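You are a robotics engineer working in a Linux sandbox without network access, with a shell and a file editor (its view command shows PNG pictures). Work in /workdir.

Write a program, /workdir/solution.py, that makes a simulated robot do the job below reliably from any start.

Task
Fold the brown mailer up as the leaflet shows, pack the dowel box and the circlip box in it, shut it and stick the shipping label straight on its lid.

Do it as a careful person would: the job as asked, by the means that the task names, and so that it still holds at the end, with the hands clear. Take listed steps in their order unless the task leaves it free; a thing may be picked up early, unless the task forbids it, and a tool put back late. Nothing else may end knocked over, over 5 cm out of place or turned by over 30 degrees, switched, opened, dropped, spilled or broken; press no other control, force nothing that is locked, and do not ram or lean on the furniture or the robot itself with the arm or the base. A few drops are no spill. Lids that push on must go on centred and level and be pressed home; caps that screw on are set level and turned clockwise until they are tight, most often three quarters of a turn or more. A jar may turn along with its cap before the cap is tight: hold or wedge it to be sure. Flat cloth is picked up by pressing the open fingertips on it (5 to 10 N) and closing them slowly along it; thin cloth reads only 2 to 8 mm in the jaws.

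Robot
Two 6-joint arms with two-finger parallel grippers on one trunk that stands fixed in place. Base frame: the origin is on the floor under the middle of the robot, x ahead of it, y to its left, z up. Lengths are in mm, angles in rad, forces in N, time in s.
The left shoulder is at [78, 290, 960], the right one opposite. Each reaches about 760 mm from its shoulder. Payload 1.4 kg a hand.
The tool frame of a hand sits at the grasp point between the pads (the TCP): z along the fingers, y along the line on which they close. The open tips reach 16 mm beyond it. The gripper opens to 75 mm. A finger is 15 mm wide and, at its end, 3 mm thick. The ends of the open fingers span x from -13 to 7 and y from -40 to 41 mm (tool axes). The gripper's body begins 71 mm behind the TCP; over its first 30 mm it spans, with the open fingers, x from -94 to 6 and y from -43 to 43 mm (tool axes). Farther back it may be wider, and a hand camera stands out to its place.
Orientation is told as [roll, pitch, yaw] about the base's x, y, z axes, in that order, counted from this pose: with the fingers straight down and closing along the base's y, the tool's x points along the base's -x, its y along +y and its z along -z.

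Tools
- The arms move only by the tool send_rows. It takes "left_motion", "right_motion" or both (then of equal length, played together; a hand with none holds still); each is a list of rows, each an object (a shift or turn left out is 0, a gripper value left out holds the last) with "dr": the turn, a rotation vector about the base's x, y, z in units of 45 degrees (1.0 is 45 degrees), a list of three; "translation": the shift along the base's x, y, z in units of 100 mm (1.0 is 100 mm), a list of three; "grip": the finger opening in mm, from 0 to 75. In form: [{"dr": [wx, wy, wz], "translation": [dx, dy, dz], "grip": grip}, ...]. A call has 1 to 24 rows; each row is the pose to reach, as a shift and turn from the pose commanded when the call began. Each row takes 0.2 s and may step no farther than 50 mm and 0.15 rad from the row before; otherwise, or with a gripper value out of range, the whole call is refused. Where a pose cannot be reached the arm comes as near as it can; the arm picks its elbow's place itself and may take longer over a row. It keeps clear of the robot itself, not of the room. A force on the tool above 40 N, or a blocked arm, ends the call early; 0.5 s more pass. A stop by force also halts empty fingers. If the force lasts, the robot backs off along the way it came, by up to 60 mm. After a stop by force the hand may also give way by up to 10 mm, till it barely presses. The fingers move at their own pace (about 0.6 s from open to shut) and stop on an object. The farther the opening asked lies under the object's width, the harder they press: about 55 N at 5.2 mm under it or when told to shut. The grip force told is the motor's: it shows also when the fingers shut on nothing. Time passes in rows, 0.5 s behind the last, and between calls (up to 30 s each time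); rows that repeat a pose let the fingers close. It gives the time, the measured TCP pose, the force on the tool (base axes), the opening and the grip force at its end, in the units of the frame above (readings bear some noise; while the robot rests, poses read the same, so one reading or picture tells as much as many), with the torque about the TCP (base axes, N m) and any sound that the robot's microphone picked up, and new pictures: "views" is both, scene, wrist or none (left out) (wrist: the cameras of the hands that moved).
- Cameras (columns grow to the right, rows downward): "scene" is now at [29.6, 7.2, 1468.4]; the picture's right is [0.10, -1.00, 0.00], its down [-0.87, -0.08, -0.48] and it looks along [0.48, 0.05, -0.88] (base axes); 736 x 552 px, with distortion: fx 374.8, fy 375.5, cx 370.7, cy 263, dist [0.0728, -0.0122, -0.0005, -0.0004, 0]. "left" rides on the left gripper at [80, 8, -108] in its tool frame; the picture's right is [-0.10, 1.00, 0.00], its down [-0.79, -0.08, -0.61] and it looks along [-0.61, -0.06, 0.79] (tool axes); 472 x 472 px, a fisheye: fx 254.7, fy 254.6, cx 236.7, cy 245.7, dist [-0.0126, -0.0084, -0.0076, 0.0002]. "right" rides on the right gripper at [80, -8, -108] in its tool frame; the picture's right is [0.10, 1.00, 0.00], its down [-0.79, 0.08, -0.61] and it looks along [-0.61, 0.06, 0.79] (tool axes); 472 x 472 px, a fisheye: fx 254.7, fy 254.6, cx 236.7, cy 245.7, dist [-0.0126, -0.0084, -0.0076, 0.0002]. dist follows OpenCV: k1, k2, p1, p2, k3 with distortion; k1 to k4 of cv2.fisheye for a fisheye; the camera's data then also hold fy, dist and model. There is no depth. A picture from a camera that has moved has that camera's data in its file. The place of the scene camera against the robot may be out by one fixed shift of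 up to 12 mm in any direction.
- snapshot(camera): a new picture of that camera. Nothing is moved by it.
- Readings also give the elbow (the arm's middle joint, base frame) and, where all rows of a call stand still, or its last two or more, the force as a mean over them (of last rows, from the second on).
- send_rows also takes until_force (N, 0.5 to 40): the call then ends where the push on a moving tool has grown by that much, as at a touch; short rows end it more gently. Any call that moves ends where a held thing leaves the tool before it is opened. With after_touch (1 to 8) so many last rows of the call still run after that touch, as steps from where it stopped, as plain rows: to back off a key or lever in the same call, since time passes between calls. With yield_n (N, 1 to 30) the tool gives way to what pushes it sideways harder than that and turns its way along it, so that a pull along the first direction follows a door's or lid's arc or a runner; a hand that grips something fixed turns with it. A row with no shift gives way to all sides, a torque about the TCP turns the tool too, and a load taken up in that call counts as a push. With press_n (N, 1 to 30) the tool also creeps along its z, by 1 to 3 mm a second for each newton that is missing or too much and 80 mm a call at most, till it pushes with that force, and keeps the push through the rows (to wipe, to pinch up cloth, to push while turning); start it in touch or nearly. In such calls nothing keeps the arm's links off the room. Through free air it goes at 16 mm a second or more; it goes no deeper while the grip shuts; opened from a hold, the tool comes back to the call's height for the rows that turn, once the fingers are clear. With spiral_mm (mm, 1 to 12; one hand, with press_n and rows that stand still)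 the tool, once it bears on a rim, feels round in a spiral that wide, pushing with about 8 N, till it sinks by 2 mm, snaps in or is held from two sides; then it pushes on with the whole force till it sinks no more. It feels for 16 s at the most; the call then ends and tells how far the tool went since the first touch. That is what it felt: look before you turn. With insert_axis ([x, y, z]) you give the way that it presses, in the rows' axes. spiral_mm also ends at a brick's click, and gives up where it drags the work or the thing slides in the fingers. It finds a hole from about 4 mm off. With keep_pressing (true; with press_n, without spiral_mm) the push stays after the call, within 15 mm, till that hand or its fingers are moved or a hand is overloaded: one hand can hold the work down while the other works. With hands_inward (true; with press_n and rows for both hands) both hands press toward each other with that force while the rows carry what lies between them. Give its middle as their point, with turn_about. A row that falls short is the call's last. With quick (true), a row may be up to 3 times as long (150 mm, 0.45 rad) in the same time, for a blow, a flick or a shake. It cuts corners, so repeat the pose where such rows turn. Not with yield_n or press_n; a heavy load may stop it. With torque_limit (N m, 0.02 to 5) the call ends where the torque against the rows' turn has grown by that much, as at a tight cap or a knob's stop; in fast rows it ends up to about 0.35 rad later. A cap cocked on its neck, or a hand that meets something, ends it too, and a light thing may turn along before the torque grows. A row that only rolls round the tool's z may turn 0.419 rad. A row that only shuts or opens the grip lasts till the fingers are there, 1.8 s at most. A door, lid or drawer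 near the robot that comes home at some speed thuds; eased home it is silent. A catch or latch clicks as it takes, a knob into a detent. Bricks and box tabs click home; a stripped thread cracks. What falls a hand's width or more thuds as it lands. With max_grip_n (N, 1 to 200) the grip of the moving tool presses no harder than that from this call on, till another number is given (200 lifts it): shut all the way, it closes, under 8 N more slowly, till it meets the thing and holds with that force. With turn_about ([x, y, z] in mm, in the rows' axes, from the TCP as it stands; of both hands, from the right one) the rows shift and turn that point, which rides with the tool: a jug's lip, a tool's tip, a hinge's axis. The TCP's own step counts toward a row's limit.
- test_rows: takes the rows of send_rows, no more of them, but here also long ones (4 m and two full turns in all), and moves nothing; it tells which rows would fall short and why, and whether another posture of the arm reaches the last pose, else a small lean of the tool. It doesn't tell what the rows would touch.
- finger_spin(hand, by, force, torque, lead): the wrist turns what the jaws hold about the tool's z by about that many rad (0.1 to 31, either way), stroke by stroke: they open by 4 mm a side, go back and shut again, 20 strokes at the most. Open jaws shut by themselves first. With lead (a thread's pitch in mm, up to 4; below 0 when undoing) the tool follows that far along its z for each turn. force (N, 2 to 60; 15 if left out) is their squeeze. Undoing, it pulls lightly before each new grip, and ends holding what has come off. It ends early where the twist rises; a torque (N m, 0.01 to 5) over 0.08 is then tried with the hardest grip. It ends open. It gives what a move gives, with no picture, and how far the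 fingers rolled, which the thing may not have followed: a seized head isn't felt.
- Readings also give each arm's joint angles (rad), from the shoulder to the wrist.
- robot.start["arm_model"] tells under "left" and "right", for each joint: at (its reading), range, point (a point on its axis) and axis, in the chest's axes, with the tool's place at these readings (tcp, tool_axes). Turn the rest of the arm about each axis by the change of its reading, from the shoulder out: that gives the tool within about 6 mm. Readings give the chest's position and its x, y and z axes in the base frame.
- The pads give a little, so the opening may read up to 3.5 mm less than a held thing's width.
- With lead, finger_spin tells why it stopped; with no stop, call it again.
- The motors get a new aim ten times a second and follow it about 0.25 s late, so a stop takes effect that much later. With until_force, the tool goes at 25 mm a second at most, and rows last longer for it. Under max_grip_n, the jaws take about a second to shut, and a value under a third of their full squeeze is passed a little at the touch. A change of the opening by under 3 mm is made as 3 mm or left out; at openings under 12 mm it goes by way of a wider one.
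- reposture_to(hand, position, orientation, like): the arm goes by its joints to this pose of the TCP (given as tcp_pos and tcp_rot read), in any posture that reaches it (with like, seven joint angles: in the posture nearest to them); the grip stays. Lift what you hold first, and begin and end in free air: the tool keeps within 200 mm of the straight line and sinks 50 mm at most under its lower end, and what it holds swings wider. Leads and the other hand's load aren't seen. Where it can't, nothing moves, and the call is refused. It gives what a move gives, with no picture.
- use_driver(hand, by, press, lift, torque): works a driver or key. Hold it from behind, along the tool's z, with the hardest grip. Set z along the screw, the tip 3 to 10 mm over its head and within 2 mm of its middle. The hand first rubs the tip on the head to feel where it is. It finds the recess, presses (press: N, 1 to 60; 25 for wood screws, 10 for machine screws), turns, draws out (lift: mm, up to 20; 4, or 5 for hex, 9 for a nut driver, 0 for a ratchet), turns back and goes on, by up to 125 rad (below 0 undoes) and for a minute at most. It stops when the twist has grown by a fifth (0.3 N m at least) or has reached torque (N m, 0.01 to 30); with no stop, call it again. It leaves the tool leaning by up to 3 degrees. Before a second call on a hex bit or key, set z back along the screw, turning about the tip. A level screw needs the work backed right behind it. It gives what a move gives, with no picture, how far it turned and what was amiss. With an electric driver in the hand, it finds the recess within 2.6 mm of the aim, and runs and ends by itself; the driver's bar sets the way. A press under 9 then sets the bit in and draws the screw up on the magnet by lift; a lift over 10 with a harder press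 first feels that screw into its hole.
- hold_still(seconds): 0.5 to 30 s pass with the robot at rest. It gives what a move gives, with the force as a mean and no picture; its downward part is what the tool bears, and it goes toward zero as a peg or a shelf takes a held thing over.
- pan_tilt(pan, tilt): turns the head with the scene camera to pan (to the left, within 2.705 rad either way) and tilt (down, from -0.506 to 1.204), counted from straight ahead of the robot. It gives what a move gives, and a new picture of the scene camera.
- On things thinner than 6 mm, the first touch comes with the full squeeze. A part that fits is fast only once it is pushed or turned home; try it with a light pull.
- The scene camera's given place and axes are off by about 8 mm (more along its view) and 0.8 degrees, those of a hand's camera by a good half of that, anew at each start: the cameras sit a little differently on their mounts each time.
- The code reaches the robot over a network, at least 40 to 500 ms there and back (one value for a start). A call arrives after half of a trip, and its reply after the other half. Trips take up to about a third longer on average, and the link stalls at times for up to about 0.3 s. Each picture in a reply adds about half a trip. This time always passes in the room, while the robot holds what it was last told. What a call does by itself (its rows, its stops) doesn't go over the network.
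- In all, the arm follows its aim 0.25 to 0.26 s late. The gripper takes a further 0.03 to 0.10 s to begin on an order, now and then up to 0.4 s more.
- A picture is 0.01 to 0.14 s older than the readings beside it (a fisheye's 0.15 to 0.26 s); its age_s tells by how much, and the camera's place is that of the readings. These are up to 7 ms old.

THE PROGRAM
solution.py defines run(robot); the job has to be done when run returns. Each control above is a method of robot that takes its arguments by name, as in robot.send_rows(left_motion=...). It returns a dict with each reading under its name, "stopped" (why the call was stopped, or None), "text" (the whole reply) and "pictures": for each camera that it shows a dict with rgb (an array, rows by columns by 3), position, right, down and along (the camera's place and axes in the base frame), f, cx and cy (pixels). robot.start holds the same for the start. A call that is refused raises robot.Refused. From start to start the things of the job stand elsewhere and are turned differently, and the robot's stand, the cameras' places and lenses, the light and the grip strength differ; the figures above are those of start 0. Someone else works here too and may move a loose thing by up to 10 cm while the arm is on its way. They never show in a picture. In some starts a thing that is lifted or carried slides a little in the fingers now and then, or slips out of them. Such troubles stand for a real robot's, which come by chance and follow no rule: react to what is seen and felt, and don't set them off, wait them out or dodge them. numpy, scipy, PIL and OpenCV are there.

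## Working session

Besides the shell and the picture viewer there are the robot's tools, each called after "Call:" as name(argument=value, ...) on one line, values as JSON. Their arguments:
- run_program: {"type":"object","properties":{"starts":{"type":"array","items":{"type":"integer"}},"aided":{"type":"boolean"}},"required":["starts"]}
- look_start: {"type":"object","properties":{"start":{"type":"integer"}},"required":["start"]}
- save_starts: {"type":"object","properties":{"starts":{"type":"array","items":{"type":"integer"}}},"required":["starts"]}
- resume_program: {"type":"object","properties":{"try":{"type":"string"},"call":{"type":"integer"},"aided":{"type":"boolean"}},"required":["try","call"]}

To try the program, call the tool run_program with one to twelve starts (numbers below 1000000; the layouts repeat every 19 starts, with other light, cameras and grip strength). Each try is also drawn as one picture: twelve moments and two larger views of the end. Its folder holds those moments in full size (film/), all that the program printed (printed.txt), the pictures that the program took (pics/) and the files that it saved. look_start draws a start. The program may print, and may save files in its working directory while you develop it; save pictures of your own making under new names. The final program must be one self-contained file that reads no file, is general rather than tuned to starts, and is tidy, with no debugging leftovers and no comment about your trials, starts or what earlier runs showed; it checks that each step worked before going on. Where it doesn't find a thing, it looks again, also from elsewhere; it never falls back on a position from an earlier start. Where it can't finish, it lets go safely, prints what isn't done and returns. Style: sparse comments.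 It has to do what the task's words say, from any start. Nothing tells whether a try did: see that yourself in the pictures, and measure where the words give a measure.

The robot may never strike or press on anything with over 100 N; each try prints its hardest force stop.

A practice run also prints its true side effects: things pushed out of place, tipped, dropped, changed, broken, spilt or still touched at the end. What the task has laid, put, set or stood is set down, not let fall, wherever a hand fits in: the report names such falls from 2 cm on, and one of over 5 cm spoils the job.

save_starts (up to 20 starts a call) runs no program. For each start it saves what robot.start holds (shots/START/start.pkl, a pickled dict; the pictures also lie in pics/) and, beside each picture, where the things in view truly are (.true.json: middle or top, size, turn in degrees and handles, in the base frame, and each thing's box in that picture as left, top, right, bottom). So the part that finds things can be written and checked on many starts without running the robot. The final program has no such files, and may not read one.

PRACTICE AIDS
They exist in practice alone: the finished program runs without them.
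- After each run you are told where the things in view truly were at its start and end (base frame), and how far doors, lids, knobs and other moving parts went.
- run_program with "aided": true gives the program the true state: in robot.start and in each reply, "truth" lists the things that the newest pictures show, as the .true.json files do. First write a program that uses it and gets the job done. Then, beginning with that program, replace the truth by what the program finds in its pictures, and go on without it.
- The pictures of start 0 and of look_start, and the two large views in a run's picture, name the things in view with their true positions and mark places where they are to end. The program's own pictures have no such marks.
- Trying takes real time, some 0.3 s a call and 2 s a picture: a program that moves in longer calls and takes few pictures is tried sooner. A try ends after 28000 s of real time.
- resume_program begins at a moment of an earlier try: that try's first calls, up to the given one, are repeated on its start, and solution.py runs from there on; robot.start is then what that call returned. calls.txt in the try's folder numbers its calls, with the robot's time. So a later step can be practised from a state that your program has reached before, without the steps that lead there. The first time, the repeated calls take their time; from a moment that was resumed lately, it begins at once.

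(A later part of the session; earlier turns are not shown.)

```bash
cd /workdir; cat src/d_vision.py; cat dev/wrap.py
```

```text
# ---------------------------------------------------------------- pictures

class View:
    """A picture, its camera's place, and which of its pixels the robot may hide."""

    def __init__(self, picture):
        self.lens = picture
        self.rgb = cv2.GaussianBlur(np.asarray(picture['rgb'], np.float32), (0, 0), 0.7)
        u, _, v = np.linalg.svd(np.array([picture['right'], picture['down'], picture['along']], float).T)
        self.pose = frame(u @ v, picture['position'])
        self.free = np.ones(self.rgb.shape[:2], np.float32)

    def project(self, points, pose=None):
        x, y, z = np.moveaxis(apply(inverse(self.pose if pose is None else pose), points), -1, 0)
        k = self.lens['dist']
        if self.lens['model'] == 'fisheye':
            r = np.hypot(x, y) + 1e-9
            t = np.minimum(np.arctan2(r, z), 1.5)
            scale = t * np.polyval([*k[3::-1], 1], t * t) / r
            a, b = x * scale, y * scale
        else:
            a, b = x / np.maximum(z, 20), y / np.maximum(z, 20)
            r2 = np.minimum(a * a + b * b, 2.5)
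            scale = np.polyval([k[4], k[1], k[0], 1], r2)
            a, b = (a * scale + 2 * k[2] * a * b + k[3] * (r2 + 2 * a * a),
                    b * scale + k[2] * (r2 + 2 * b * b) + 2 * k[3] * a * b)
        return np.stack([self.lens['f'] * a + self.lens['cx'], self.lens['fy'] * b + self.lens['cy']], -1)

    def hide(self, solids):
        hidden = np.zeros(self.free.shape, np.uint8)
        camera = inverse(self.pose)
        for points in solids:
            points = np.vstack([points, (points + points.mean(0)) / 2, (points + np.roll(points, 1, 0)) / 2])
            points = points[apply(camera, points)[:, 2] > 25]
            if len(points) > 2:
                cv2.fillConvexPoly(hidden, cv2.convexHull(self.project(points).astype(np.int32)), 1)
        if self.lens['model'] == 'fisheye':
            rows, columns = np.indices(hidden.shape)
            hidden[np.hypot(columns - self.lens['cx'], rows - self.lens['cy']) > 1.04 * self.lens['f']] = 1
        self.free = 1.0 - cv2.dilate(hidden, np.ones((5, 5), np.uint8)).astype(np.float32)

    def tint(self):
        """Colour of the table top, and how much redder the card shows in this camera."""
        uv = self.project(cuboid(range(280, 600, 8), range(-280, 280, 8), [TABLE]))
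        colours = np.stack([sample(cv2.blur(self.rgb[..., c], (5, 5)), uv) for c in range(3)], -1)
        colours = colours[(sample(self.free, uv) > 0.99) & (colours.min(1) > 35)]
        if len(colours) < 50:
            raise Unfinished('the table is not in view')
        redness = np.log((colours[:, 0] + 6) / (colours[:, 2] + 6))
        low, high = np.percentile(redness, (15, 92))
        return np.median(colours[abs(redness - low) < 0.04], 0), max(high - low, 0.2)

    def balance(self, grey, redness):
        """Rates each pixel, from 0 to 1, as card, paper, green or blue print."""
        rgb = self.rgb * (grey.mean() / grey).astype(np.float32)
        red, green, blue = np.moveaxis(np.log(rgb + 6), -1, 0)
        self.light, self.redness = rgb.mean(-1), red - blue
        card = np.clip(2.5 * self.redness / redness - 0.75, 0, 1)
        self.colours = {'green': np.clip((green - np.maximum(red, blue - 0.03)) / 0.1 - 0.4, 0, 1),
                        'blue': np.clip(np.minimum(blue - red, 2 * (blue - green))
                                        * np.clip(self.light / grey.mean(), 0.6, 1.6) / 0.13 - 1.0, 0, 1)}
        white = max(np.percentile(self.light * (1 - card) * self.free, 99.8), 1.5 * grey.mean())
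        paper = np.clip(3 * (self.light - grey.mean()) / (white - grey.mean()) - 1, 0, 1) * (1 - card)
        self.inks = {'card': card, 'paper': closed(paper, 7),
                     **{name: closed(np.clip(colour + paper, 0, 1), 5) for name, colour in self.colours.items()}}
        self.strengths = {**{name: 60 * ink for name, ink in self.inks.items()}, 'card': rgb[..., 0] - rgb[..., 2]}

    def from_above(self, image, xs, ys, z=TABLE):
        uv = self.project(cuboid(xs, ys, [z]))
        return sample(image, uv).reshape(len(xs), len(ys)).astype(np.float32)


def sample(image, uv):
    return map_coordinates(image, [uv[..., 1], uv[..., 0]], order=1, cval=0)


def closed(image, size):
    return cv2.morphologyEx(image.astype(np.float32), cv2.MORPH_CLOSE, np.ones((size, size), np.uint8))


def silhouette(view, shape, zoom=1):
    mask = np.zeros(np.array(view.free.shape) * zoom, np.uint8)
    for outline in shape.outlines(4):
        uv = (view.project(outline) + 0.5) * zoom - 0.5
        cv2.fillPoly(mask, [np.round(uv * 8).astype(np.int32)], 1, shift=3)
    return mask


def likeness(view, shape):
    """Pixels of its ink less other pixels within a shape's outline."""
    return float((silhouette(view, shape) * view.free * (2 * view.inks[shape.ink] - 1)).sum())


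def find_steps(image, uv, normals, reach, allowed):
    """Offsets along the normals at which the image steps down, and where it does."""
    width = max(1.5, reach / 6)
    stride = width / 3
    offsets = np.arange(-reach - width, reach + width + stride, stride)
    spots = uv[:, None] + normals[:, None] * offsets[None, :, None]
    profile = sample(image, spots)
    inside, outside, offsets = spots[:, :-6], spots[:, 6:], offsets[3:-3]
    drop = np.maximum(profile[:, :-6] - profile[:, 6:], 0)
    merit = drop * allowed(inside, outside) / (1 + (offsets / reach) ** 2)
    best = merit.argmax(1)
    rows = np.arange(len(uv))
    weights = np.maximum(drop - 0.6 * drop[rows, best][:, None], 0)
    weights = weights * (abs(offsets - offsets[best][:, None]) <= 1.5 * width) + 1e-9
    return weights @ offsets / weights.sum(1), merit[rows, best] > 6


def seen_edges(view, shape, reach):
    """Which points lie on the shape's outline, their normals and the pixels at which they are seen."""
    outlines = [view.project(outline) for outline in shape.outlines()]
    uv = np.vstack(outlines)
    tangent = np.vstack([np.roll(outline, -1, 0) for outline in outlines]) - uv
    length = np.linalg.norm(tangent, axis=1)
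    normal = tangent[:, ::-1] * (1, -1) / (length[:, None] + 1e-9)
    mask, ink = silhouette(view, shape, 3), view.inks[shape.ink]

    def covered(offset):
        return sample(mask, (uv + tangent / 2 + normal * offset + 0.5) * 3 - 0.5) > 0

    normal[covered(0.7)] *= -1
    index = np.flatnonzero(~covered(0.7) & ~covered(2) & ~covered(3.5) & covered(-0.7) & covered(-2.5)
                           & (length > 0.5) & (sample(view.free, uv) > 0.99))

    def allowed(inside, outside):
        return ((sample(ink, inside) > 0.6) & (sample(ink, outside) < 0.75)
                & (sample(view.free, inside) > 0.99) & (sample(view.free, outside) > 0.99))

    middle, normal = (uv + tangent / 2)[index], normal[index]
    offset, found = find_steps(view.strengths[shape.ink], middle, normal, reach, allowed)
    return index[found], normal[found], (uv[index] + normal * offset[:, None])[found], len(index)


def fit_camera(view, mailer):
    """Camera's pose in the mailer's frame, its covariance, and the share of the outline that fits."""
    start = view.pose
    error = np.zeros(6)
    spread = vec(40, 40, 40, 0.15, 0.15, 0.15)
    scale = view.lens['f'] / np.linalg.norm(start[:3, 3] - mailer.frame[:3, 3])
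    points = np.vstack(mailer.outlines())
    for reach in np.maximum(vec(45, 35, 25, 16, 10, 6, 4, 3) * scale, 2.5):
        index, normal, seen, count = seen_edges(view, mailer, reach)

        def misfit(e):
            off = ((view.project(points[index], start @ nudge(e)) - seen) * normal).sum(1)
            return np.r_[off, e / spread]

        fit = least_squares(misfit, error, loss='cauchy', f_scale=reach / 5, x_scale=spread, max_nfev=12)
        error = fit.x
        view.pose = start @ nudge(error)
    pose, view.pose = view.pose, start
    share = (abs(fit.fun[:-6]) < 1.2).sum() / max(count, 150)
    return inverse(mailer.frame) @ pose, np.linalg.inv(fit.jac.T @ fit.jac) * 4, share


def fit_shape(views, shape, doubts=(), reach=14):
    """Refines the place and the folds in doubts (crease -> spread); also gives the share that fits."""
    doubts = dict(doubts)
    spread = np.r_[reach, reach, reach / 2, list(doubts.values())]
    start, error = shape, np.zeros(len(spread))

    def varied(e):
        return start.changed({name: start.folds[name] + d for name, d in zip(doubts, e[3:])}, e[:3])

    scales = [v.lens['f'] / np.linalg.norm(v.pose[:3, 3] - shape.frame[:3, 3]) for v in views]
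    for span in np.geomspace(reach * 1.5, 4, 5):
        edges = [seen_edges(v, shape, max(span * k, 2.5)) for v, k in zip(views, scales)]

        def misfit(e):
            points = np.vstack(varied(e).outlines())
            off = [((v.project(points[index]) - seen) * normal).sum(1) / k
                   for v, k, (index, normal, seen, _) in zip(views, scales, edges)]
            return np.concatenate(off + [2 * e / spread])

        fit = least_squares(misfit, error, loss='cauchy', f_scale=span / 4, x_scale=spread, max_nfev=8)
        error = fit.x
        shape = varied(error)
    return shape, (abs(fit.fun[:-len(spread)]) < 2.2).sum() / max(sum(e[3] for e in edges), 30)


def search(view, shape, turns, radius, cell=4):
    """The best match of a shape's outline near its place, and how good that is, from -1 to 1."""
    eye, centre = view.pose[:3, 3], shape.frame[:3, 3]
    shadows = [[eye + (p - eye) * ((eye[2] - centre[2]) / (eye[2] - p[:, 2:])) - centre
                for p in shape.changed(by=(0, 0, turn)).outlines(1)] for turn in turns]
    half = int(max(abs(np.vstack(shadow)).max() for shadow in shadows) / cell) + 5
    moves = np.arange(-(radius // cell), radius // cell + 1)
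    steps = np.arange(moves[0] - half, moves[-1] + half + 1) * cell
    evidence = view.from_above((2 * view.inks[shape.ink] - 1) * view.free,
                               centre[0] + steps, centre[1] + steps, centre[2])
    best = (shape, -1)
    for turn, shadow in zip(turns, shadows):
        mask = np.zeros((2 * half + 1,) * 2, np.uint8)
        for outline in shadow:
            cv2.fillPoly(mask, [np.round(outline[:, 1::-1] / cell + half).astype(np.int32)], 1)
        template = 2.0 * mask - cv2.dilate(mask, np.ones((9, 9), np.uint8))
        match = cv2.matchTemplate(evidence, template.astype(np.float32), cv2.TM_CCORR) / abs(template).sum()
        _, value, _, (j, i) = cv2.minMaxLoc(match)
        if value > best[1]:
            best = (shape.changed(by=(moves[i] * cell, moves[j] * cell, turn)), value)
    return best


def find_blank(view):
    blank, value = search(view, Mailer((420, 0, 0)), range(-180, 180, 4), 300, 5)
    return fit_shape([view], blank)[0] if value > 0.5 else None


def find_box(view, size, colour):
    xs, ys = np.arange(150, 850, 4), np.arange(-650, 650, 4)
    colours = cv2.blur(view.from_above(view.colours[colour] * view.free, xs, ys, TABLE + size[2]), (12, 12))
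    for _ in range(5):
        _, amount, _, (j, i) = cv2.minMaxLoc(colours)
        box, value = search(view, Block((xs[i], ys[j], 0), size, ink=colour), range(-90, 90, 5), 36, 2)
        if amount > 0.25 and value > 0.6:
            return fit_shape([view], box, reach=6)[0]
        cv2.circle(colours, (j, i), 15, 0, -1)
    return None


def find_label(view, size, height):
    """The label on its feeder, with its Y pointing away from the robot."""
    start = Block((500, 0, 0), size, shift(0, 0, height), 'paper')
    label, value = search(view, start, range(-175, 0, 5), 540, 5)
    label, share = fit_shape([view], label, reach=8)
    return label if value > 0.7 and share > 0.4 else None


def find_leaflet(view):
    """A block behind the straight foot of the largest white thing."""
    xs, ys = np.arange(400, 1000, 4), np.arange(-700, 700, 4)
    white = (view.from_above(view.inks['paper'] * view.free, xs, ys) > 0.5).astype(np.uint8)
    contours = cv2.findContours(white, cv2.RETR_EXTERNAL, cv2.CHAIN_APPROX_SIMPLE)[0]
    hulls = [hull for hull in map(cv2.convexHull, contours) if cv2.contourArea(hull) > 1500]
    if not hulls:
        return None
    j, i = cv2.approxPolyDP(max(hulls, key=cv2.contourArea), 3, True)[:, 0].T
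    corners = np.c_[xs[i], ys[j]]
    a, b = min(zip(corners, np.roll(corners, 1, 0)), key=lambda e: e[0][0] + e[1][0] - abs(e[0][1] - e[1][1]))
    yaw = wrapped(np.degrees(np.arctan2(*(b - a)[::-1])) + 90, 180)
    return Block((*(a + b) / 2 + 75 * vec(cosd(yaw), sind(yaw)), yaw), (150, np.linalg.norm(b - a), 350))


def find_table(view, inside):
    """The table's front edge, or as near as it is seen, and its right edge, from a point on it."""
    xs, ys = np.arange(inside[0], 100, -4), np.arange(-280, 400, 8)
    light = np.log(view.from_above(view.light, xs, ys) + 6)
    seen = view.from_above(view.free, xs, ys).mean(1) > 0.4
    ends = (abs(np.median(light[:-2] - light[2:], 1)) > 0.12) | ~seen[2:]
    front = xs[ends.argmax() + 1]
    xs, ys = np.arange(front + 30, front + 550, 8), np.arange(inside[1], -800, -4)
    redness = view.from_above(view.redness, xs, ys)
    return front, ys[np.percentile(redness[:, 4:] - redness[:, :-4], 35, 0).argmax() + 2]


# development wrapper: logs, truth comparison, state pickles for resuming
import sys,os,glob,pickle,time,inspect,json,types
import numpy as np, cv2
here=os.path.dirname(os.path.abspath(__file__))
import core
from core import *
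np.set_printoptions(precision=0,suppress=True,linewidth=200)
CFG=json.load(open('/workdir/dev/cfg.json'))
class S: n=0; A={}; M=None; things={}; out=None; job=None; t0=time.time()
def log(*a):
    print(S.n,*a,file=S.out,flush=True)
def short(n): return ''.join(w[0] for w in n.split()[2:]) if n.count(' ')>2 else 'lid'
def where():
    return '/'.join(f.function for f in inspect.stack(0)[::-1] if f.filename.endswith('core.py') and f.function not in('move','send','call','<lambda>','<listcomp>','<dictcomp>'))[-46:]
def truth_line():
    o=''
    if S.M is not None: o+='M%.0f,%.0f,%.0f'%tuple(S.M[:3])+(' z%.0f t%s'%tuple(S.M[3:]) if S.M[3]>742.5 else '')
    ch={k:v for k,v in S.A.items() if abs(v-S.P.get(k,0))>CFG.get('step',2.5)}; S.P.update(ch)
    return o+' '+' '.join(f'{k}={v:.0f}' for k,v in ch.items())
S.P={}
_call=Body.call
def call(self,control,**k):
    r=_call(self,control,**k); S.n+=1
    pickle.dump((S.n,control,{**{a:b for a,b in r.items() if a!='arm_model'},'pictures':{c:{**p,'rgb':cv2.imencode('.png',np.asarray(p['rgb']))[1]} for c,p in r['pictures'].items()}}),S.rep); S.rep.flush()
    print(S.n,*key(r),file=S.keys,flush=True)
    for t in r.get('truth',[]):
        if 'now' in t: S.A[short(t['name'])]=t['now']
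        elif t['name']=='brown mailer': S.M=(*t['centre'][:2],t['yaw'],t['centre'][2],t['tilt'])
        elif 'centre' in t: S.things[t['name']]=t
    odd=[l for l in r['text'].split('\n') if l and not l.startswith(('time_s','left_','right_','chest','head','stops so far','left joints','right joints'))]
    if odd and control in('send_rows','hold_still'): log('!!',' | '.join(odd)[:230])
    return r
Body.call=call
_move=Body.move
def move(self,paths,wait=0,share=0.7):
    try: _move(self,paths,wait,share)
    finally:
        w=where(); o=w
        if not w.endswith('travel'):
            R=S.job.mailer.frame[:3,:3] if S.job.mailer else np.eye(3)
            for side,p in paths.items():
                P=apply(inverse(S.job.mailer.frame),p[-1].point)
                o+=f" {'R' if side>0 else 'L'}{P} lag{R.T@self.lag(side,p[-1])} f{R.T@self.reading(side,'force')} g{self.gap(side):.1f}"
            log(o,truth_line())
Body.move=move
_view=Job.view
def view(self,side=None):
    v=_view(self,side); name=self.body.arms[side].name if side else 'scene'
    pic=dict(v.lens); pic['rgb']=cv2.imencode('.png',np.asarray(pic['rgb']))[1]
    r={k:x for k,x in self.body.reply.items() if k not in('pictures','arm_model')}
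    pickle.dump(dict(pic=pic,name=name,reply=r,side=side,sight=self.sight,mailer=self.mailer,A=dict(S.A),M=S.M,things=dict(S.things),where=where()),open(f'v{S.n:03d}{name[0]}.pkl','wb'))
    return v
Job.view=view
NAMES={'front':'fw','back':'bw','lid':'lid','tuck':'tf'}
for s,c in((1,'r'),(-1,'l')): NAMES.update({('outer',s):c+'ow',('top',s):c+'wt',('inner',s):c+'iw',('front ear',s):c+'fe',('back ear',s):c+'be',('wing',s):c+'lw'})
_fit=core.fit_shape
def fit(views,shape,doubts=(),reach=14):
    m,share=_fit(views,shape,doubts,reach); o=f'  fit {shape.ink} {m.place} share {share:.2f}'
    if shape.ink=='card' and S.M is not None:
        e=wrapped(m.place-S.M[:3]); o+=' err %.1f,%.1f,%.1f '%tuple(e)+' '.join(f'{NAMES[k]}={m.folds[k]:.0f}({S.A.get(NAMES[k],0):.0f})' for k in dict(doubts))
    for n,ink in(('dowel box','green'),('circlip box','blue'),('shipping label','paper')):
        if shape.ink==ink and n in S.things:
            t=S.things[n]; c=m.frame[:3,3]; o+=' err %.1f,%.1f,%.1f'%(c[0]-t['centre'][0],c[1]-t['centre'][1],wrapped(np.degrees(np.arctan2(m.frame[1,0],m.frame[0,0]))-t['yaw'],180))
    log(o,f'[{len(views)}]'); return m,share
core.fit_shape=fit
_look=Job.look
def look(self,*a,**k):
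    if CFG.get('wrist') and not getattr(S,'dry',0):
        for side in self.body.holds: self.view(side)
    _look(self,*a,**k)
Job.look=look
def key(r): return np.r_[r['left_joint angles'],r['right_joint angles'],r['time_s']*.001]
class Proxy:
    def __init__(s,robot,replies): s.robot,s.replies,s.Refused=robot,replies,robot.Refused
    def __getattr__(s,name):
        def f(**k):
            if s.replies:
                n,c,r=s.replies.pop(0); assert c==name,(n,c,name)
                if not s.replies: log('-- live from here')
                return {**r,'pictures':{c:{**p,'rgb':cv2.imdecode(p['rgb'],1)} for c,p in r['pictures'].items()}}
            return getattr(s.robot,name)(**k)
        return f
def stream(f):
    with open(f,'rb') as h:
        while True:
            try: yield pickle.load(h)
            except EOFError: return
def variant():
    for k in range(99):
        try: os.mkdir(f'/tmp/variant/{k}'); return k
        except FileExistsError: pass
def run(robot):
    S.out=open('log.txt','w'); S.rep=open('replies.pkl','wb'); S.keys=open('keys.txt','w'); job=S.job=Job(robot); begin=0
    if CFG.get('patch'): exec(open(CFG['patch']).read(),globals())
    if robot.start['time_s']>0:
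        best=(9,None,0); want=key(robot.start)
        for d in sorted(glob.glob('/workdir/runs/*'))[::-1][:40]:
            cand=[(abs(np.loadtxt(f)-want).max(),d,pickle.load(open(f[:-3]+'pkl','rb'))['n']) for f in glob.glob(d+'/state*.key') if abs(np.loadtxt(f)-want).max()<1e-3]
            if os.path.exists(d+'/keys.txt') and os.path.getsize(d+'/keys.txt'):
                K=np.loadtxt(d+'/keys.txt',ndmin=2); e=abs(K[:,1:]-want).max(1); cand.append((e.min(),d,int(K[e.argmin(),0])))
            for c in cand:
                if c[0]<best[0]-1e-7: best=c
        _,d,n=best
        st=max((s for s in (pickle.load(open(f,'rb')) for f in sorted(glob.glob(d+'/state*.pkl'))) if s['n']<=n),key=lambda s:(s['n'],s['step']))
        robot=Proxy(robot,[x for x in stream(d+'/replies.pkl') if st['n']<x[0]<=n] if n>st['n'] else [])
        job=S.job=st['job']; job.body.robot=robot; begin=st['step']; S.n=st['n']; S.A,S.M,S.things=st['truth']
        log('restored',best); globals().get('restored',lambda job:None)(job)
    for i,(name,step) in list(enumerate(job.steps()))[begin:CFG.get('until',99)]:
        job.body.robot=None; rep=job.body.reply; job.body.reply={**rep,'pictures':{}}
        pickle.dump(dict(job=job,step=i,n=S.n,truth=(S.A,S.M,S.things)),open(f'state{i:02d}.pkl','wb')); np.savetxt(f'state{i:02d}.key',key(rep)); job.body.robot=robot
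        log('==',i,name,'t=%.0f real=%.0f'%(rep['time_s'],time.time()-S.t0))
        try: step()
        except (Unfinished,robot.Refused) as e:
            log('FAILED',e); print('FAILED',i,name,e,'call',S.n)
            if not getattr(S,'dry',0):
                for side in (None,1,-1): job.view(side)
            return
    log('== end',' '.join(f'{k}={v:.0f}' for k,v in S.A.items()),{k:(t['centre'],t['yaw'],t['tilt']) for k,t in S.things.items()},'t=%.0f real=%.0f'%(job.body.reply['time_s'],time.time()-S.t0)); print('end')
```

```bash
cd /workdir; cat dev/foot.py dev/tr.py dev/ed.py; ls runs | tail -30; ls dev
```

```text
import sys,pickle,numpy as np
def short(n): return ''.join(w[0] for w in n.split()[2:]) if n.count(' ')>2 else 'lid'
def stream(f):
    with open(f,'rb') as h:
        while True:
            try: yield pickle.load(h)
            except EOFError: return
for run in sys.argv[1:]:
  print(run); last={}
  for n,c,r in stream(f'/workdir/runs/{run}/replies.pkl'):
    if c in('send_rows','hold_still'):
        A={short(t['name']):t['now'] for t in r.get('truth',[]) if 'now' in t}
        for s,h in(('r','right'),('l','left')):
            if all(s+k in A for k in('ow','wt','iw')):
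                a=np.radians(np.cumsum([A[s+k] for k in('ow','wt','iw')])); L=np.array([61.5,6.5,62.5])
                x,z=88+L@np.cos(a),1.5+L@np.sin(a)
                if x>72 and z<6 and x<90 and (abs(x-last.get(s,(0,0))[0])>.05 or abs(z-last.get(s,(0,0))[1])>.05):
                    last[s]=x,z
                    print(' ',n,s,'ow %.1f wt %.1f iw %.1f foot %.2f %.2f'%(A[s+'ow'],A[s+'wt'],A[s+'iw'],x,z),'gap',r[h+'_finger_gap'],'F',r[h+'_grip_force'],'fz',r[h+'_force'][2],' '.join(f'{k}={A[k]}' for k in('fw','bw') if k in A),'CLICK' if 'click' in r['text'] else '')
import sys,pickle
def short(n): return ''.join(w[0] for w in n.split()[2:]) if n.count(' ')>2 else 'lid'
def stream(f):
    with open(f,'rb') as h:
        while True:
            try: yield pickle.load(h)
            except EOFError: return
run,a,b,*keys=sys.argv[1:]
for n,c,r in stream(f'/workdir/runs/{run}/replies.pkl'):
    if int(a)<=n<=int(b) and c=='send_rows':
        A={short(t['name']):t['now'] for t in r.get('truth',[]) if 'now' in t}
        M=[t for t in r.get('truth',[]) if t['name']=='brown mailer']
        print(n,'t=%.1f'%r['time_s'],M and (M[0]['centre'],M[0]['yaw'],M[0]['tilt']),' '.join(f'{k}={A[k]:.1f}' for k in keys if k in A))
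import glob
def sub(a,b,count=1):
    hits=[f for f in sorted(glob.glob('/workdir/src/*.py')) if a in open(f).read()]
    assert len(hits)==1,(len(hits),a[:80])
    s=open(hits[0]).read(); assert count==0 or s.count(a)==count,(s.count(a),a[:80])
    open(hits[0],'w').write(s.replace(a,b))
def between(a,b,new):
    """replace from the start of a up to (not including) b"""
    hits=[f for f in sorted(glob.glob('/workdir/src/*.py')) if a in open(f).read()]
    assert len(hits)==1,(len(hits),a[:80])
    s=open(hits[0]).read(); assert s.count(a)==1,a; i=s.index(a); j=s.index(b,i+1) if b else len(s)
    open(hits[0],'w').write(s[:i]+new+s[j:])
079_start0
080_start0
081_start0
082_start0
082_start1
082_start10
082_start3
082_start6
082_start7
083_start0
084_start0
085_start0
086_start0
086_start11
086_start13
086_start16
086_start2
086_start9
087_start0
087_start11
087_start13
087_start16
087_start2
087_start9
088_start16
088_start17
088_start4
088_start5
088_start7
088_start9
__pycache__
arm.py
body.py
cal0.pkl
cfg.json
core.py
drv0.py
dry.py
dry2.py
eard.py
ed.py
exp.py
flat.py
foot.py
geo.py
kin.py
lay.py
mail.py
pl.py
seen.py
steps.py
tr.py
vw.py
wrap.py
```

```bash
cd /workdir; python dev/foot.py 088_start16 088_start9 088_start7 088_start5 | cut -c1-150
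```

```text
088_start16
  158 l ow 90.4 wt 68.6 iw 111.4 foot 81.94 2.83 gap 8.7 F 25.2 fz 5.8 fw=88.4 bw=91.3 
  159 l ow 90.4 wt 68.7 iw 109.8 foot 80.30 2.83 gap 12.2 F 9.0 fz 3.6 fw=88.4 bw=91.3 
  160 l ow 90.4 wt 79.5 iw 100.8 foot 81.93 1.64 gap 11.3 F 42.0 fz 18.3 bw=91.3 CLICK
  161 l ow 89.6 wt 79.3 iw 99.9 foot 80.74 1.76 gap 26.7 F 0.1 fz -0.9 fw=88.4 
  189 r ow 90.4 wt 68.5 iw 111.5 foot 81.94 2.84 gap 8.7 F 51.0 fz 7.4 fw=91.3 
  190 r ow 90.4 wt 69.1 iw 105.9 foot 76.47 2.98 gap 14.2 F 14.7 fz 4.1 fw=91.3 bw=91.0 
  191 r ow 90.4 wt 68.7 iw 109.8 foot 80.30 2.83 gap 13.6 F 7.4 fz 9.9 fw=91.3 bw=91.0 
  200 r ow 90.4 wt 64.5 iw 115.3 foot 81.90 3.26 gap 8.4 F 51.5 fz 5.4 fw=91.3 
  201 r ow 90.4 wt 68.6 iw 107.4 foot 77.58 2.95 gap 14.2 F 7.8 fz 2.2 fw=91.3 bw=90.9 
  202 r ow 90.4 wt 68.7 iw 109.1 foot 79.54 2.85 gap 13.6 F 5.7 fz 8.6 fw=91.3 bw=90.9 
  206 r ow 89.9 wt 69.3 iw 107.3 foot 78.22 2.92 gap 0.0 F 39.1 fz 0.1 fw=91.3 
  207 r ow 89.7 wt 70.1 iw 106.4 foot 78.08 2.88 gap 0.0 F 39.3 fz 10.5 fw=91.3 
  208 r ow 89.7 wt 70.4 iw 106.0 foot 77.96 2.86 gap 0.0 F 39.1 fz 17.3 fw=91.3 
  209 r ow 89.7 wt 69.8 iw 106.5 foot 77.87 2.93 gap 0.0 F 39.9 fz -0.3 fw=91.3 
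  217 r ow 90.4 wt 67.2 iw 112.7 foot 81.89 2.98 gap 8.4 F 51.1 fz 3.7 fw=91.3 
  218 r ow 90.4 wt 68.9 iw 106.4 foot 76.80 2.97 gap 14.2 F 8.3 fz 0.8 fw=91.3 bw=90.8 
  219 r ow 90.4 wt 68.7 iw 109.4 foot 79.86 2.84 gap 13.6 F 5.8 fz 8.6 fw=91.3 bw=90.7 
  220 r ow 90.3 wt 68.8 iw 109.2 foot 79.75 2.85 gap 26.7 F 0.1 fz -1.2 fw=91.3 
  223 r ow 90.1 wt 69.1 iw 108.7 foot 79.53 2.85 gap 0.0 F 39.8 fz 0.5 fw=91.3 
  224 r ow 89.9 wt 69.9 iw 107.9 foot 79.50 2.79 gap 0.0 F 39.1 fz 10.5 fw=91.3 
  225 r ow 89.8 wt 70.2 iw 107.5 foot 79.38 2.78 gap 0.0 F 39.3 fz 16.3 fw=91.3 
  226 r ow 89.8 wt 69.8 iw 107.8 foot 79.29 2.83 gap 0.0 F 39.0 fz -1.1 fw=91.3 
  231 r ow 89.8 wt 69.7 iw 107.5 foot 78.86 2.86 gap 55.4 F 0.0 fz -0.7 fw=91.3 
  232 r ow 89.8 wt 69.7 iw 107.4 foot 78.75 2.87 gap 48.4 F 0.1 fz 1.1 fw=91.3 bw=90.7 
  234 r ow 90.4 wt 62.0 iw 117.7 foot 81.92 3.51 gap 8.4 F 51.1 fz 7.1 fw=91.3 
  235 r ow 90.4 wt 68.7 iw 109.7 foot 80.19 2.83 gap 12.5 F 5.0 fz 3.3 fw=91.3 
  236 r ow 90.4 wt 71.7 iw 108.4 foot 81.93 2.50 gap 12.8 F 5.8 fz 7.5 fw=91.3 bw=90.7 
  237 r ow 90.4 wt 74.3 iw 105.9 foot 81.96 2.22 gap 11.9 F 2.0 fz -0.1 fw=91.3 bw=90.7 
  238 r ow 90.3 wt 74.4 iw 104.7 foot 80.75 2.22 gap 26.7 F 0.1 fz -0.8 fw=91.3 
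  239 l ow 89.6 wt 79.4 iw 99.9 foot 80.85 1.75 gap 2.3 F 51.1 fz 15.4 fw=91.3 bw=90.6 
  241 r ow 89.8 wt 74.4 iw 104.7 foot 80.76 2.28 gap 0.0 F 39.3 fz -0.4 fw=91.3 
  242 r ow 89.7 wt 80.6 iw 98.6 foot 80.72 1.61 gap 0.0 F 39.5 fz 10.7 fw=91.3 CLICK
  243 r ow 90.0 wt 87.0 iw 93.5 foot 82.05 0.84 gap 0.0 F 38.8 fz 15.4 fw=91.3 
  244 r ow 89.9 wt 86.7 iw 93.4 foot 81.62 0.89 gap 0.0 F 39.6 fz 0.1 fw=91.3 
  254 r ow 89.6 wt 85.9 iw 93.4 foot 80.75 1.02 gap 0.0 F 39.7 fz -0.1  
  274 l ow 89.6 wt 79.4 iw 99.8 foot 80.74 1.75 gap 28.4 F 0.1 fz -0.1 fw=90.9 bw=90.7 
  319 r ow 89.6 wt 85.8 iw 93.6 foot 80.86 1.03 gap 35.4 F 1.0 fz 3.4 fw=90.5 bw=90.6 
  323 r ow 89.6 wt 85.7 iw 93.6 foot 80.75 1.04 gap 50.2 F 0.6 fz 1.5 fw=89.3 
088_start9
  159 l ow 90.1 wt 73.6 iw 106.6 foot 81.98 2.33 gap 8.7 F 53.2 fz 9.1 fw=88.0 bw=91.3 
  160 l ow 90.0 wt 69.4 iw 110.7 foot 82.02 2.79 gap 12.1 F 3.6 fz 2.2 fw=88.0 bw=91.4 
  161 l ow 90.0 wt 69.4 iw 110.6 foot 81.92 2.79 gap 12.8 F 7.0 fz 10.0 fw=88.0 bw=91.4 
  170 l ow 90.4 wt 68.4 iw 111.6 foot 81.95 2.85 gap 8.7 F 52.9 fz 5.1 fw=87.8 bw=91.3 
  181 l ow 90.4 wt 71.1 iw 109.0 foot 81.95 2.56 gap 8.7 F 53.3 fz 5.3 fw=88.5 bw=91.3 
  182 l ow 90.3 wt 69.6 iw 110.4 foot 81.90 2.73 gap 12.8 F 1.4 fz -0.3 fw=88.5 bw=91.3 
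  183 l ow 90.4 wt 76.0 iw 104.2 foot 81.91 2.03 gap 12.9 F 3.0 fz 5.4 fw=88.5 bw=91.3 
  184 l ow 89.9 wt 77.0 iw 102.2 foot 80.79 1.98 gap 12.6 F 0.3 fz -0.4 fw=88.5 bw=91.1 
  189 l ow 89.7 wt 81.2 iw 98.0 foot 80.70 1.54 gap 0.0 F 36.4 fz 8.9 fw=88.5 CLICK
  190 l ow 90.4 wt 90.9 iw 89.5 foot 81.94 0.36 gap 0.0 F 36.2 fz 16.1 fw=88.5 
  191 l ow 89.5 wt 89.8 iw 89.6 foot 80.84 0.59 gap 0.0 F 36.1 fz -0.7 fw=88.5 
  199 l ow 89.6 wt 89.7 iw 89.6 foot 80.73 0.59 gap 2.6 F 53.0 fz 14.9 fw=91.3 bw=91.2 
  220 r ow 90.3 wt 69.7 iw 110.4 foot 82.01 2.72 gap 8.5 F 53.3 fz 8.0 fw=91.3 
  220 l ow 89.6 wt 89.7 iw 89.7 foot 80.84 0.59 gap 2.6 F 53.2 fz 14.5 fw=91.3 
  221 r ow 90.4 wt 69.1 iw 105.9 foot 76.47 2.98 gap 14.3 F 8.4 fz 5.9 fw=91.3 
  222 r ow 90.4 wt 68.8 iw 108.7 foot 79.20 2.85 gap 13.4 F 10.5 fz 16.0 fw=91.3 
  226 r ow 89.8 wt 69.7 iw 107.5 foot 78.86 2.86 gap 0.0 F 40.2 fz -0.8 fw=91.3 
  227 l ow 89.6 wt 89.6 iw 89.7 foot 80.73 0.60 gap 2.6 F 53.3 fz 12.3 fw=91.3 
  228 r ow 89.7 wt 70.4 iw 106.7 foot 78.72 2.81 gap 0.0 F 40.7 fz 16.4 fw=91.3 
  229 r ow 89.7 wt 69.9 iw 107.1 foot 78.63 2.87 gap 0.0 F 40.7 fz 0.0 fw=91.3 
  234 r ow 89.7 wt 69.8 iw 106.7 foot 78.09 2.91 gap 54.7 F 0.0 fz 0.3 fw=91.3 
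  235 r ow 89.7 wt 69.8 iw 106.6 foot 77.98 2.92 gap 46.8 F 0.0 fz 0.3 fw=91.3 bw=91.0 
  236 r ow 90.0 wt 69.4 iw 106.9 foot 77.88 2.92 gap 28.7 F 0.0 fz 0.5 fw=91.3 bw=90.9 
  237 r ow 90.4 wt 61.7 iw 117.9 foot 81.83 3.54 gap 8.3 F 53.0 fz 7.0 fw=91.3 
  238 r ow 90.4 wt 68.6 iw 107.4 foot 77.58 2.95 gap 13.9 F 8.6 fz 3.9 fw=91.3 
  239 r ow 90.4 wt 68.8 iw 109.1 foot 79.64 2.83 gap 13.8 F 7.7 fz 13.1 fw=91.3 bw=90.9 
  243 r ow 90.2 wt 69.0 iw 108.6 foot 79.31 2.85 gap 0.0 F 40.9 fz 1.1 fw=91.3 
  244 r ow 90.1 wt 69.6 iw 107.9 foot 79.18 2.81 gap 0.0 F 40.5 fz 11.0 fw=91.3 
  245 r ow 89.9 wt 70.1 iw 107.5 foot 79.27 2.78 gap 0.0 F 40.6 fz 16.7 fw=91.3 
  246 r ow 89.8 wt 69.8 iw 107.7 foot 79.18 2.83 gap 0.0 F 41.2 fz 0.1 fw=91.3 
  250 l ow 89.6 wt 89.6 iw 89.8 foot 80.84 0.60 gap 2.6 F 53.2 fz 13.6 fw=91.3 bw=90.9 
  251 r ow 89.8 wt 69.7 iw 107.3 foot 78.64 2.87 gap 55.4 F 0.1 fz 0.1 fw=91.3 
  253 r ow 89.9 wt 69.5 iw 107.4 foot 78.53 2.88 gap 29.4 F 0.1 fz -0.1 fw=91.3 bw=90.8 
  254 r ow 90.4 wt 61.3 iw 118.4 foot 81.96 3.58 gap 8.3 F 51.9 fz 7.2 fw=91.3 
  255 r ow 90.4 wt 68.7 iw 109.0 foot 79.43 2.85 gap 13.1 F 4.8 fz 3.7 fw=91.3 
  256 r ow 90.4 wt 68.7 iw 109.4 foot 79.86 2.84 gap 13.4 F 7.0 fz 10.3 fw=91.3 bw=90.8 
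  257 r ow 90.3 wt 68.8 iw 109.4 foot 79.97 2.84 gap 26.5 F 0.1 fz -0.3 fw=91.3 
  257 l ow 89.6 wt 89.5 iw 89.8 foot 80.73 0.61 gap 2.6 F 53.2 fz 15.1 fw=91.3 
  260 r ow 90.2 wt 69.0 iw 108.5 foot 79.20 2.86 gap 0.0 F 41.0 fz 0.8 fw=91.3 
  261 r ow 89.9 wt 69.9 iw 106.9 foot 78.41 2.85 gap 0.0 F 41.3 fz 11.0 fw=91.3 
  263 r ow 89.7 wt 69.8 iw 106.9 foot 78.31 2.90 gap 0.0 F 41.1 fz -0.2 fw=91.3 
  268 r ow 89.7 wt 69.7 iw 106.6 foot 77.88 2.94 gap 54.7 F 0.1 fz -0.8 fw=91.3 
  271 r ow 90.4 wt 63.4 iw 116.4 foot 81.96 3.37 gap 8.3 F 52.9 fz 9.7 fw=91.3 
  272 r ow 90.4 wt 68.6 iw 107.5 foot 77.69 2.94 gap 13.8 F 7.9 fz 5.6 fw=91.3 
  273 r ow 90.4 wt 68.7 iw 109.2 foot 79.64 2.84 gap 13.8 F 7.3 fz 11.3 fw=91.3 bw=90.7 
  277 r ow 90.1 wt 69.0 iw 107.6 foot 78.22 2.92 gap 0.0 F 40.4 fz 0.2 fw=91.3 
  278 r ow 90.0 wt 69.7 iw 106.7 foot 77.98 2.88 gap 0.0 F 40.6 fz 10.9 fw=91.3 
  278 l ow 89.6 wt 89.5 iw 89.9 foot 80.84 0.61 gap 2.6 F 53.0 fz 12.1 fw=91.3 
  279 r ow 89.7 wt 70.3 iw 106.0 foot 77.85 2.87 gap 0.0 F 40.5 fz 16.9 fw=91.3 
  280 r ow 89.7 wt 69.8 iw 106.5 foot 77.87 2.93 gap 0.0 F 40.2 fz -1.0 fw=91.3 
088_start7
  159 l ow 90.3 wt 69.0 iw 111.0 foot 81.92 2.80 gap 8.9 F 29.4 fz 6.1 fw=88.3 bw=91.3 
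  161 l ow 90.1 wt 69.4 iw 110.7 foot 82.02 2.78 gap 12.2 F 8.6 fz 8.9 fw=88.3 bw=91.4 
  170 l ow 90.4 wt 65.9 iw 113.9 foot 81.84 3.11 gap 8.4 F 59.3 fz 7.5 fw=90.8 bw=91.3 
  171 l ow 89.9 wt 69.3 iw 109.1 foot 80.18 2.84 gap 13.0 F 3.7 fz 0.4 fw=90.8 bw=91.4 
  172 l ow 90.0 wt 69.2 iw 110.8 foot 81.92 2.81 gap 13.0 F 3.7 fz 4.6 fw=90.8 bw=91.4 
  173 l ow 89.9 wt 68.8 iw 109.8 foot 80.42 2.88 gap 12.5 F 1.1 fz 0.4 fw=90.8 bw=91.4 
  196 l ow 90.4 wt 65.4 iw 114.5 foot 81.97 3.16 gap 8.6 F 46.6 fz 6.5 fw=91.0 bw=91.3 
  197 l ow 90.2 wt 68.0 iw 112.0 foot 81.97 2.91 gap 11.3 F 17.9 fz 3.9 fw=91.0 bw=91.4 
  198 l ow 90.4 wt 67.0 iw 112.9 foot 81.90 3.00 gap 11.3 F 17.6 fz 18.0 fw=91.0 bw=91.4 
088_start5
  168 r ow 90.4 wt 67.5 iw 112.4 foot 81.88 2.94 gap 8.5 F 53.8 fz 7.9 fw=88.3 bw=82.1 
  169 r ow 90.4 wt 68.7 iw 111.3 foot 81.93 2.82 gap 11.7 F 5.2 fz 1.9 fw=88.2 bw=82.1 
  179 r ow 90.4 wt 61.7 iw 118.0 foot 81.94 3.54 gap 8.5 F 57.3 fz 8.7 fw=88.1 bw=82.5 
  180 r ow 90.4 wt 66.8 iw 113.0 foot 81.80 3.02 gap 12.7 F 1.7 fz 0.5 fw=88.1 bw=82.4 
  181 r ow 90.3 wt 67.4 iw 112.5 foot 81.88 2.97 gap 12.9 F 1.3 fz 4.7 fw=88.1 bw=82.3 
```

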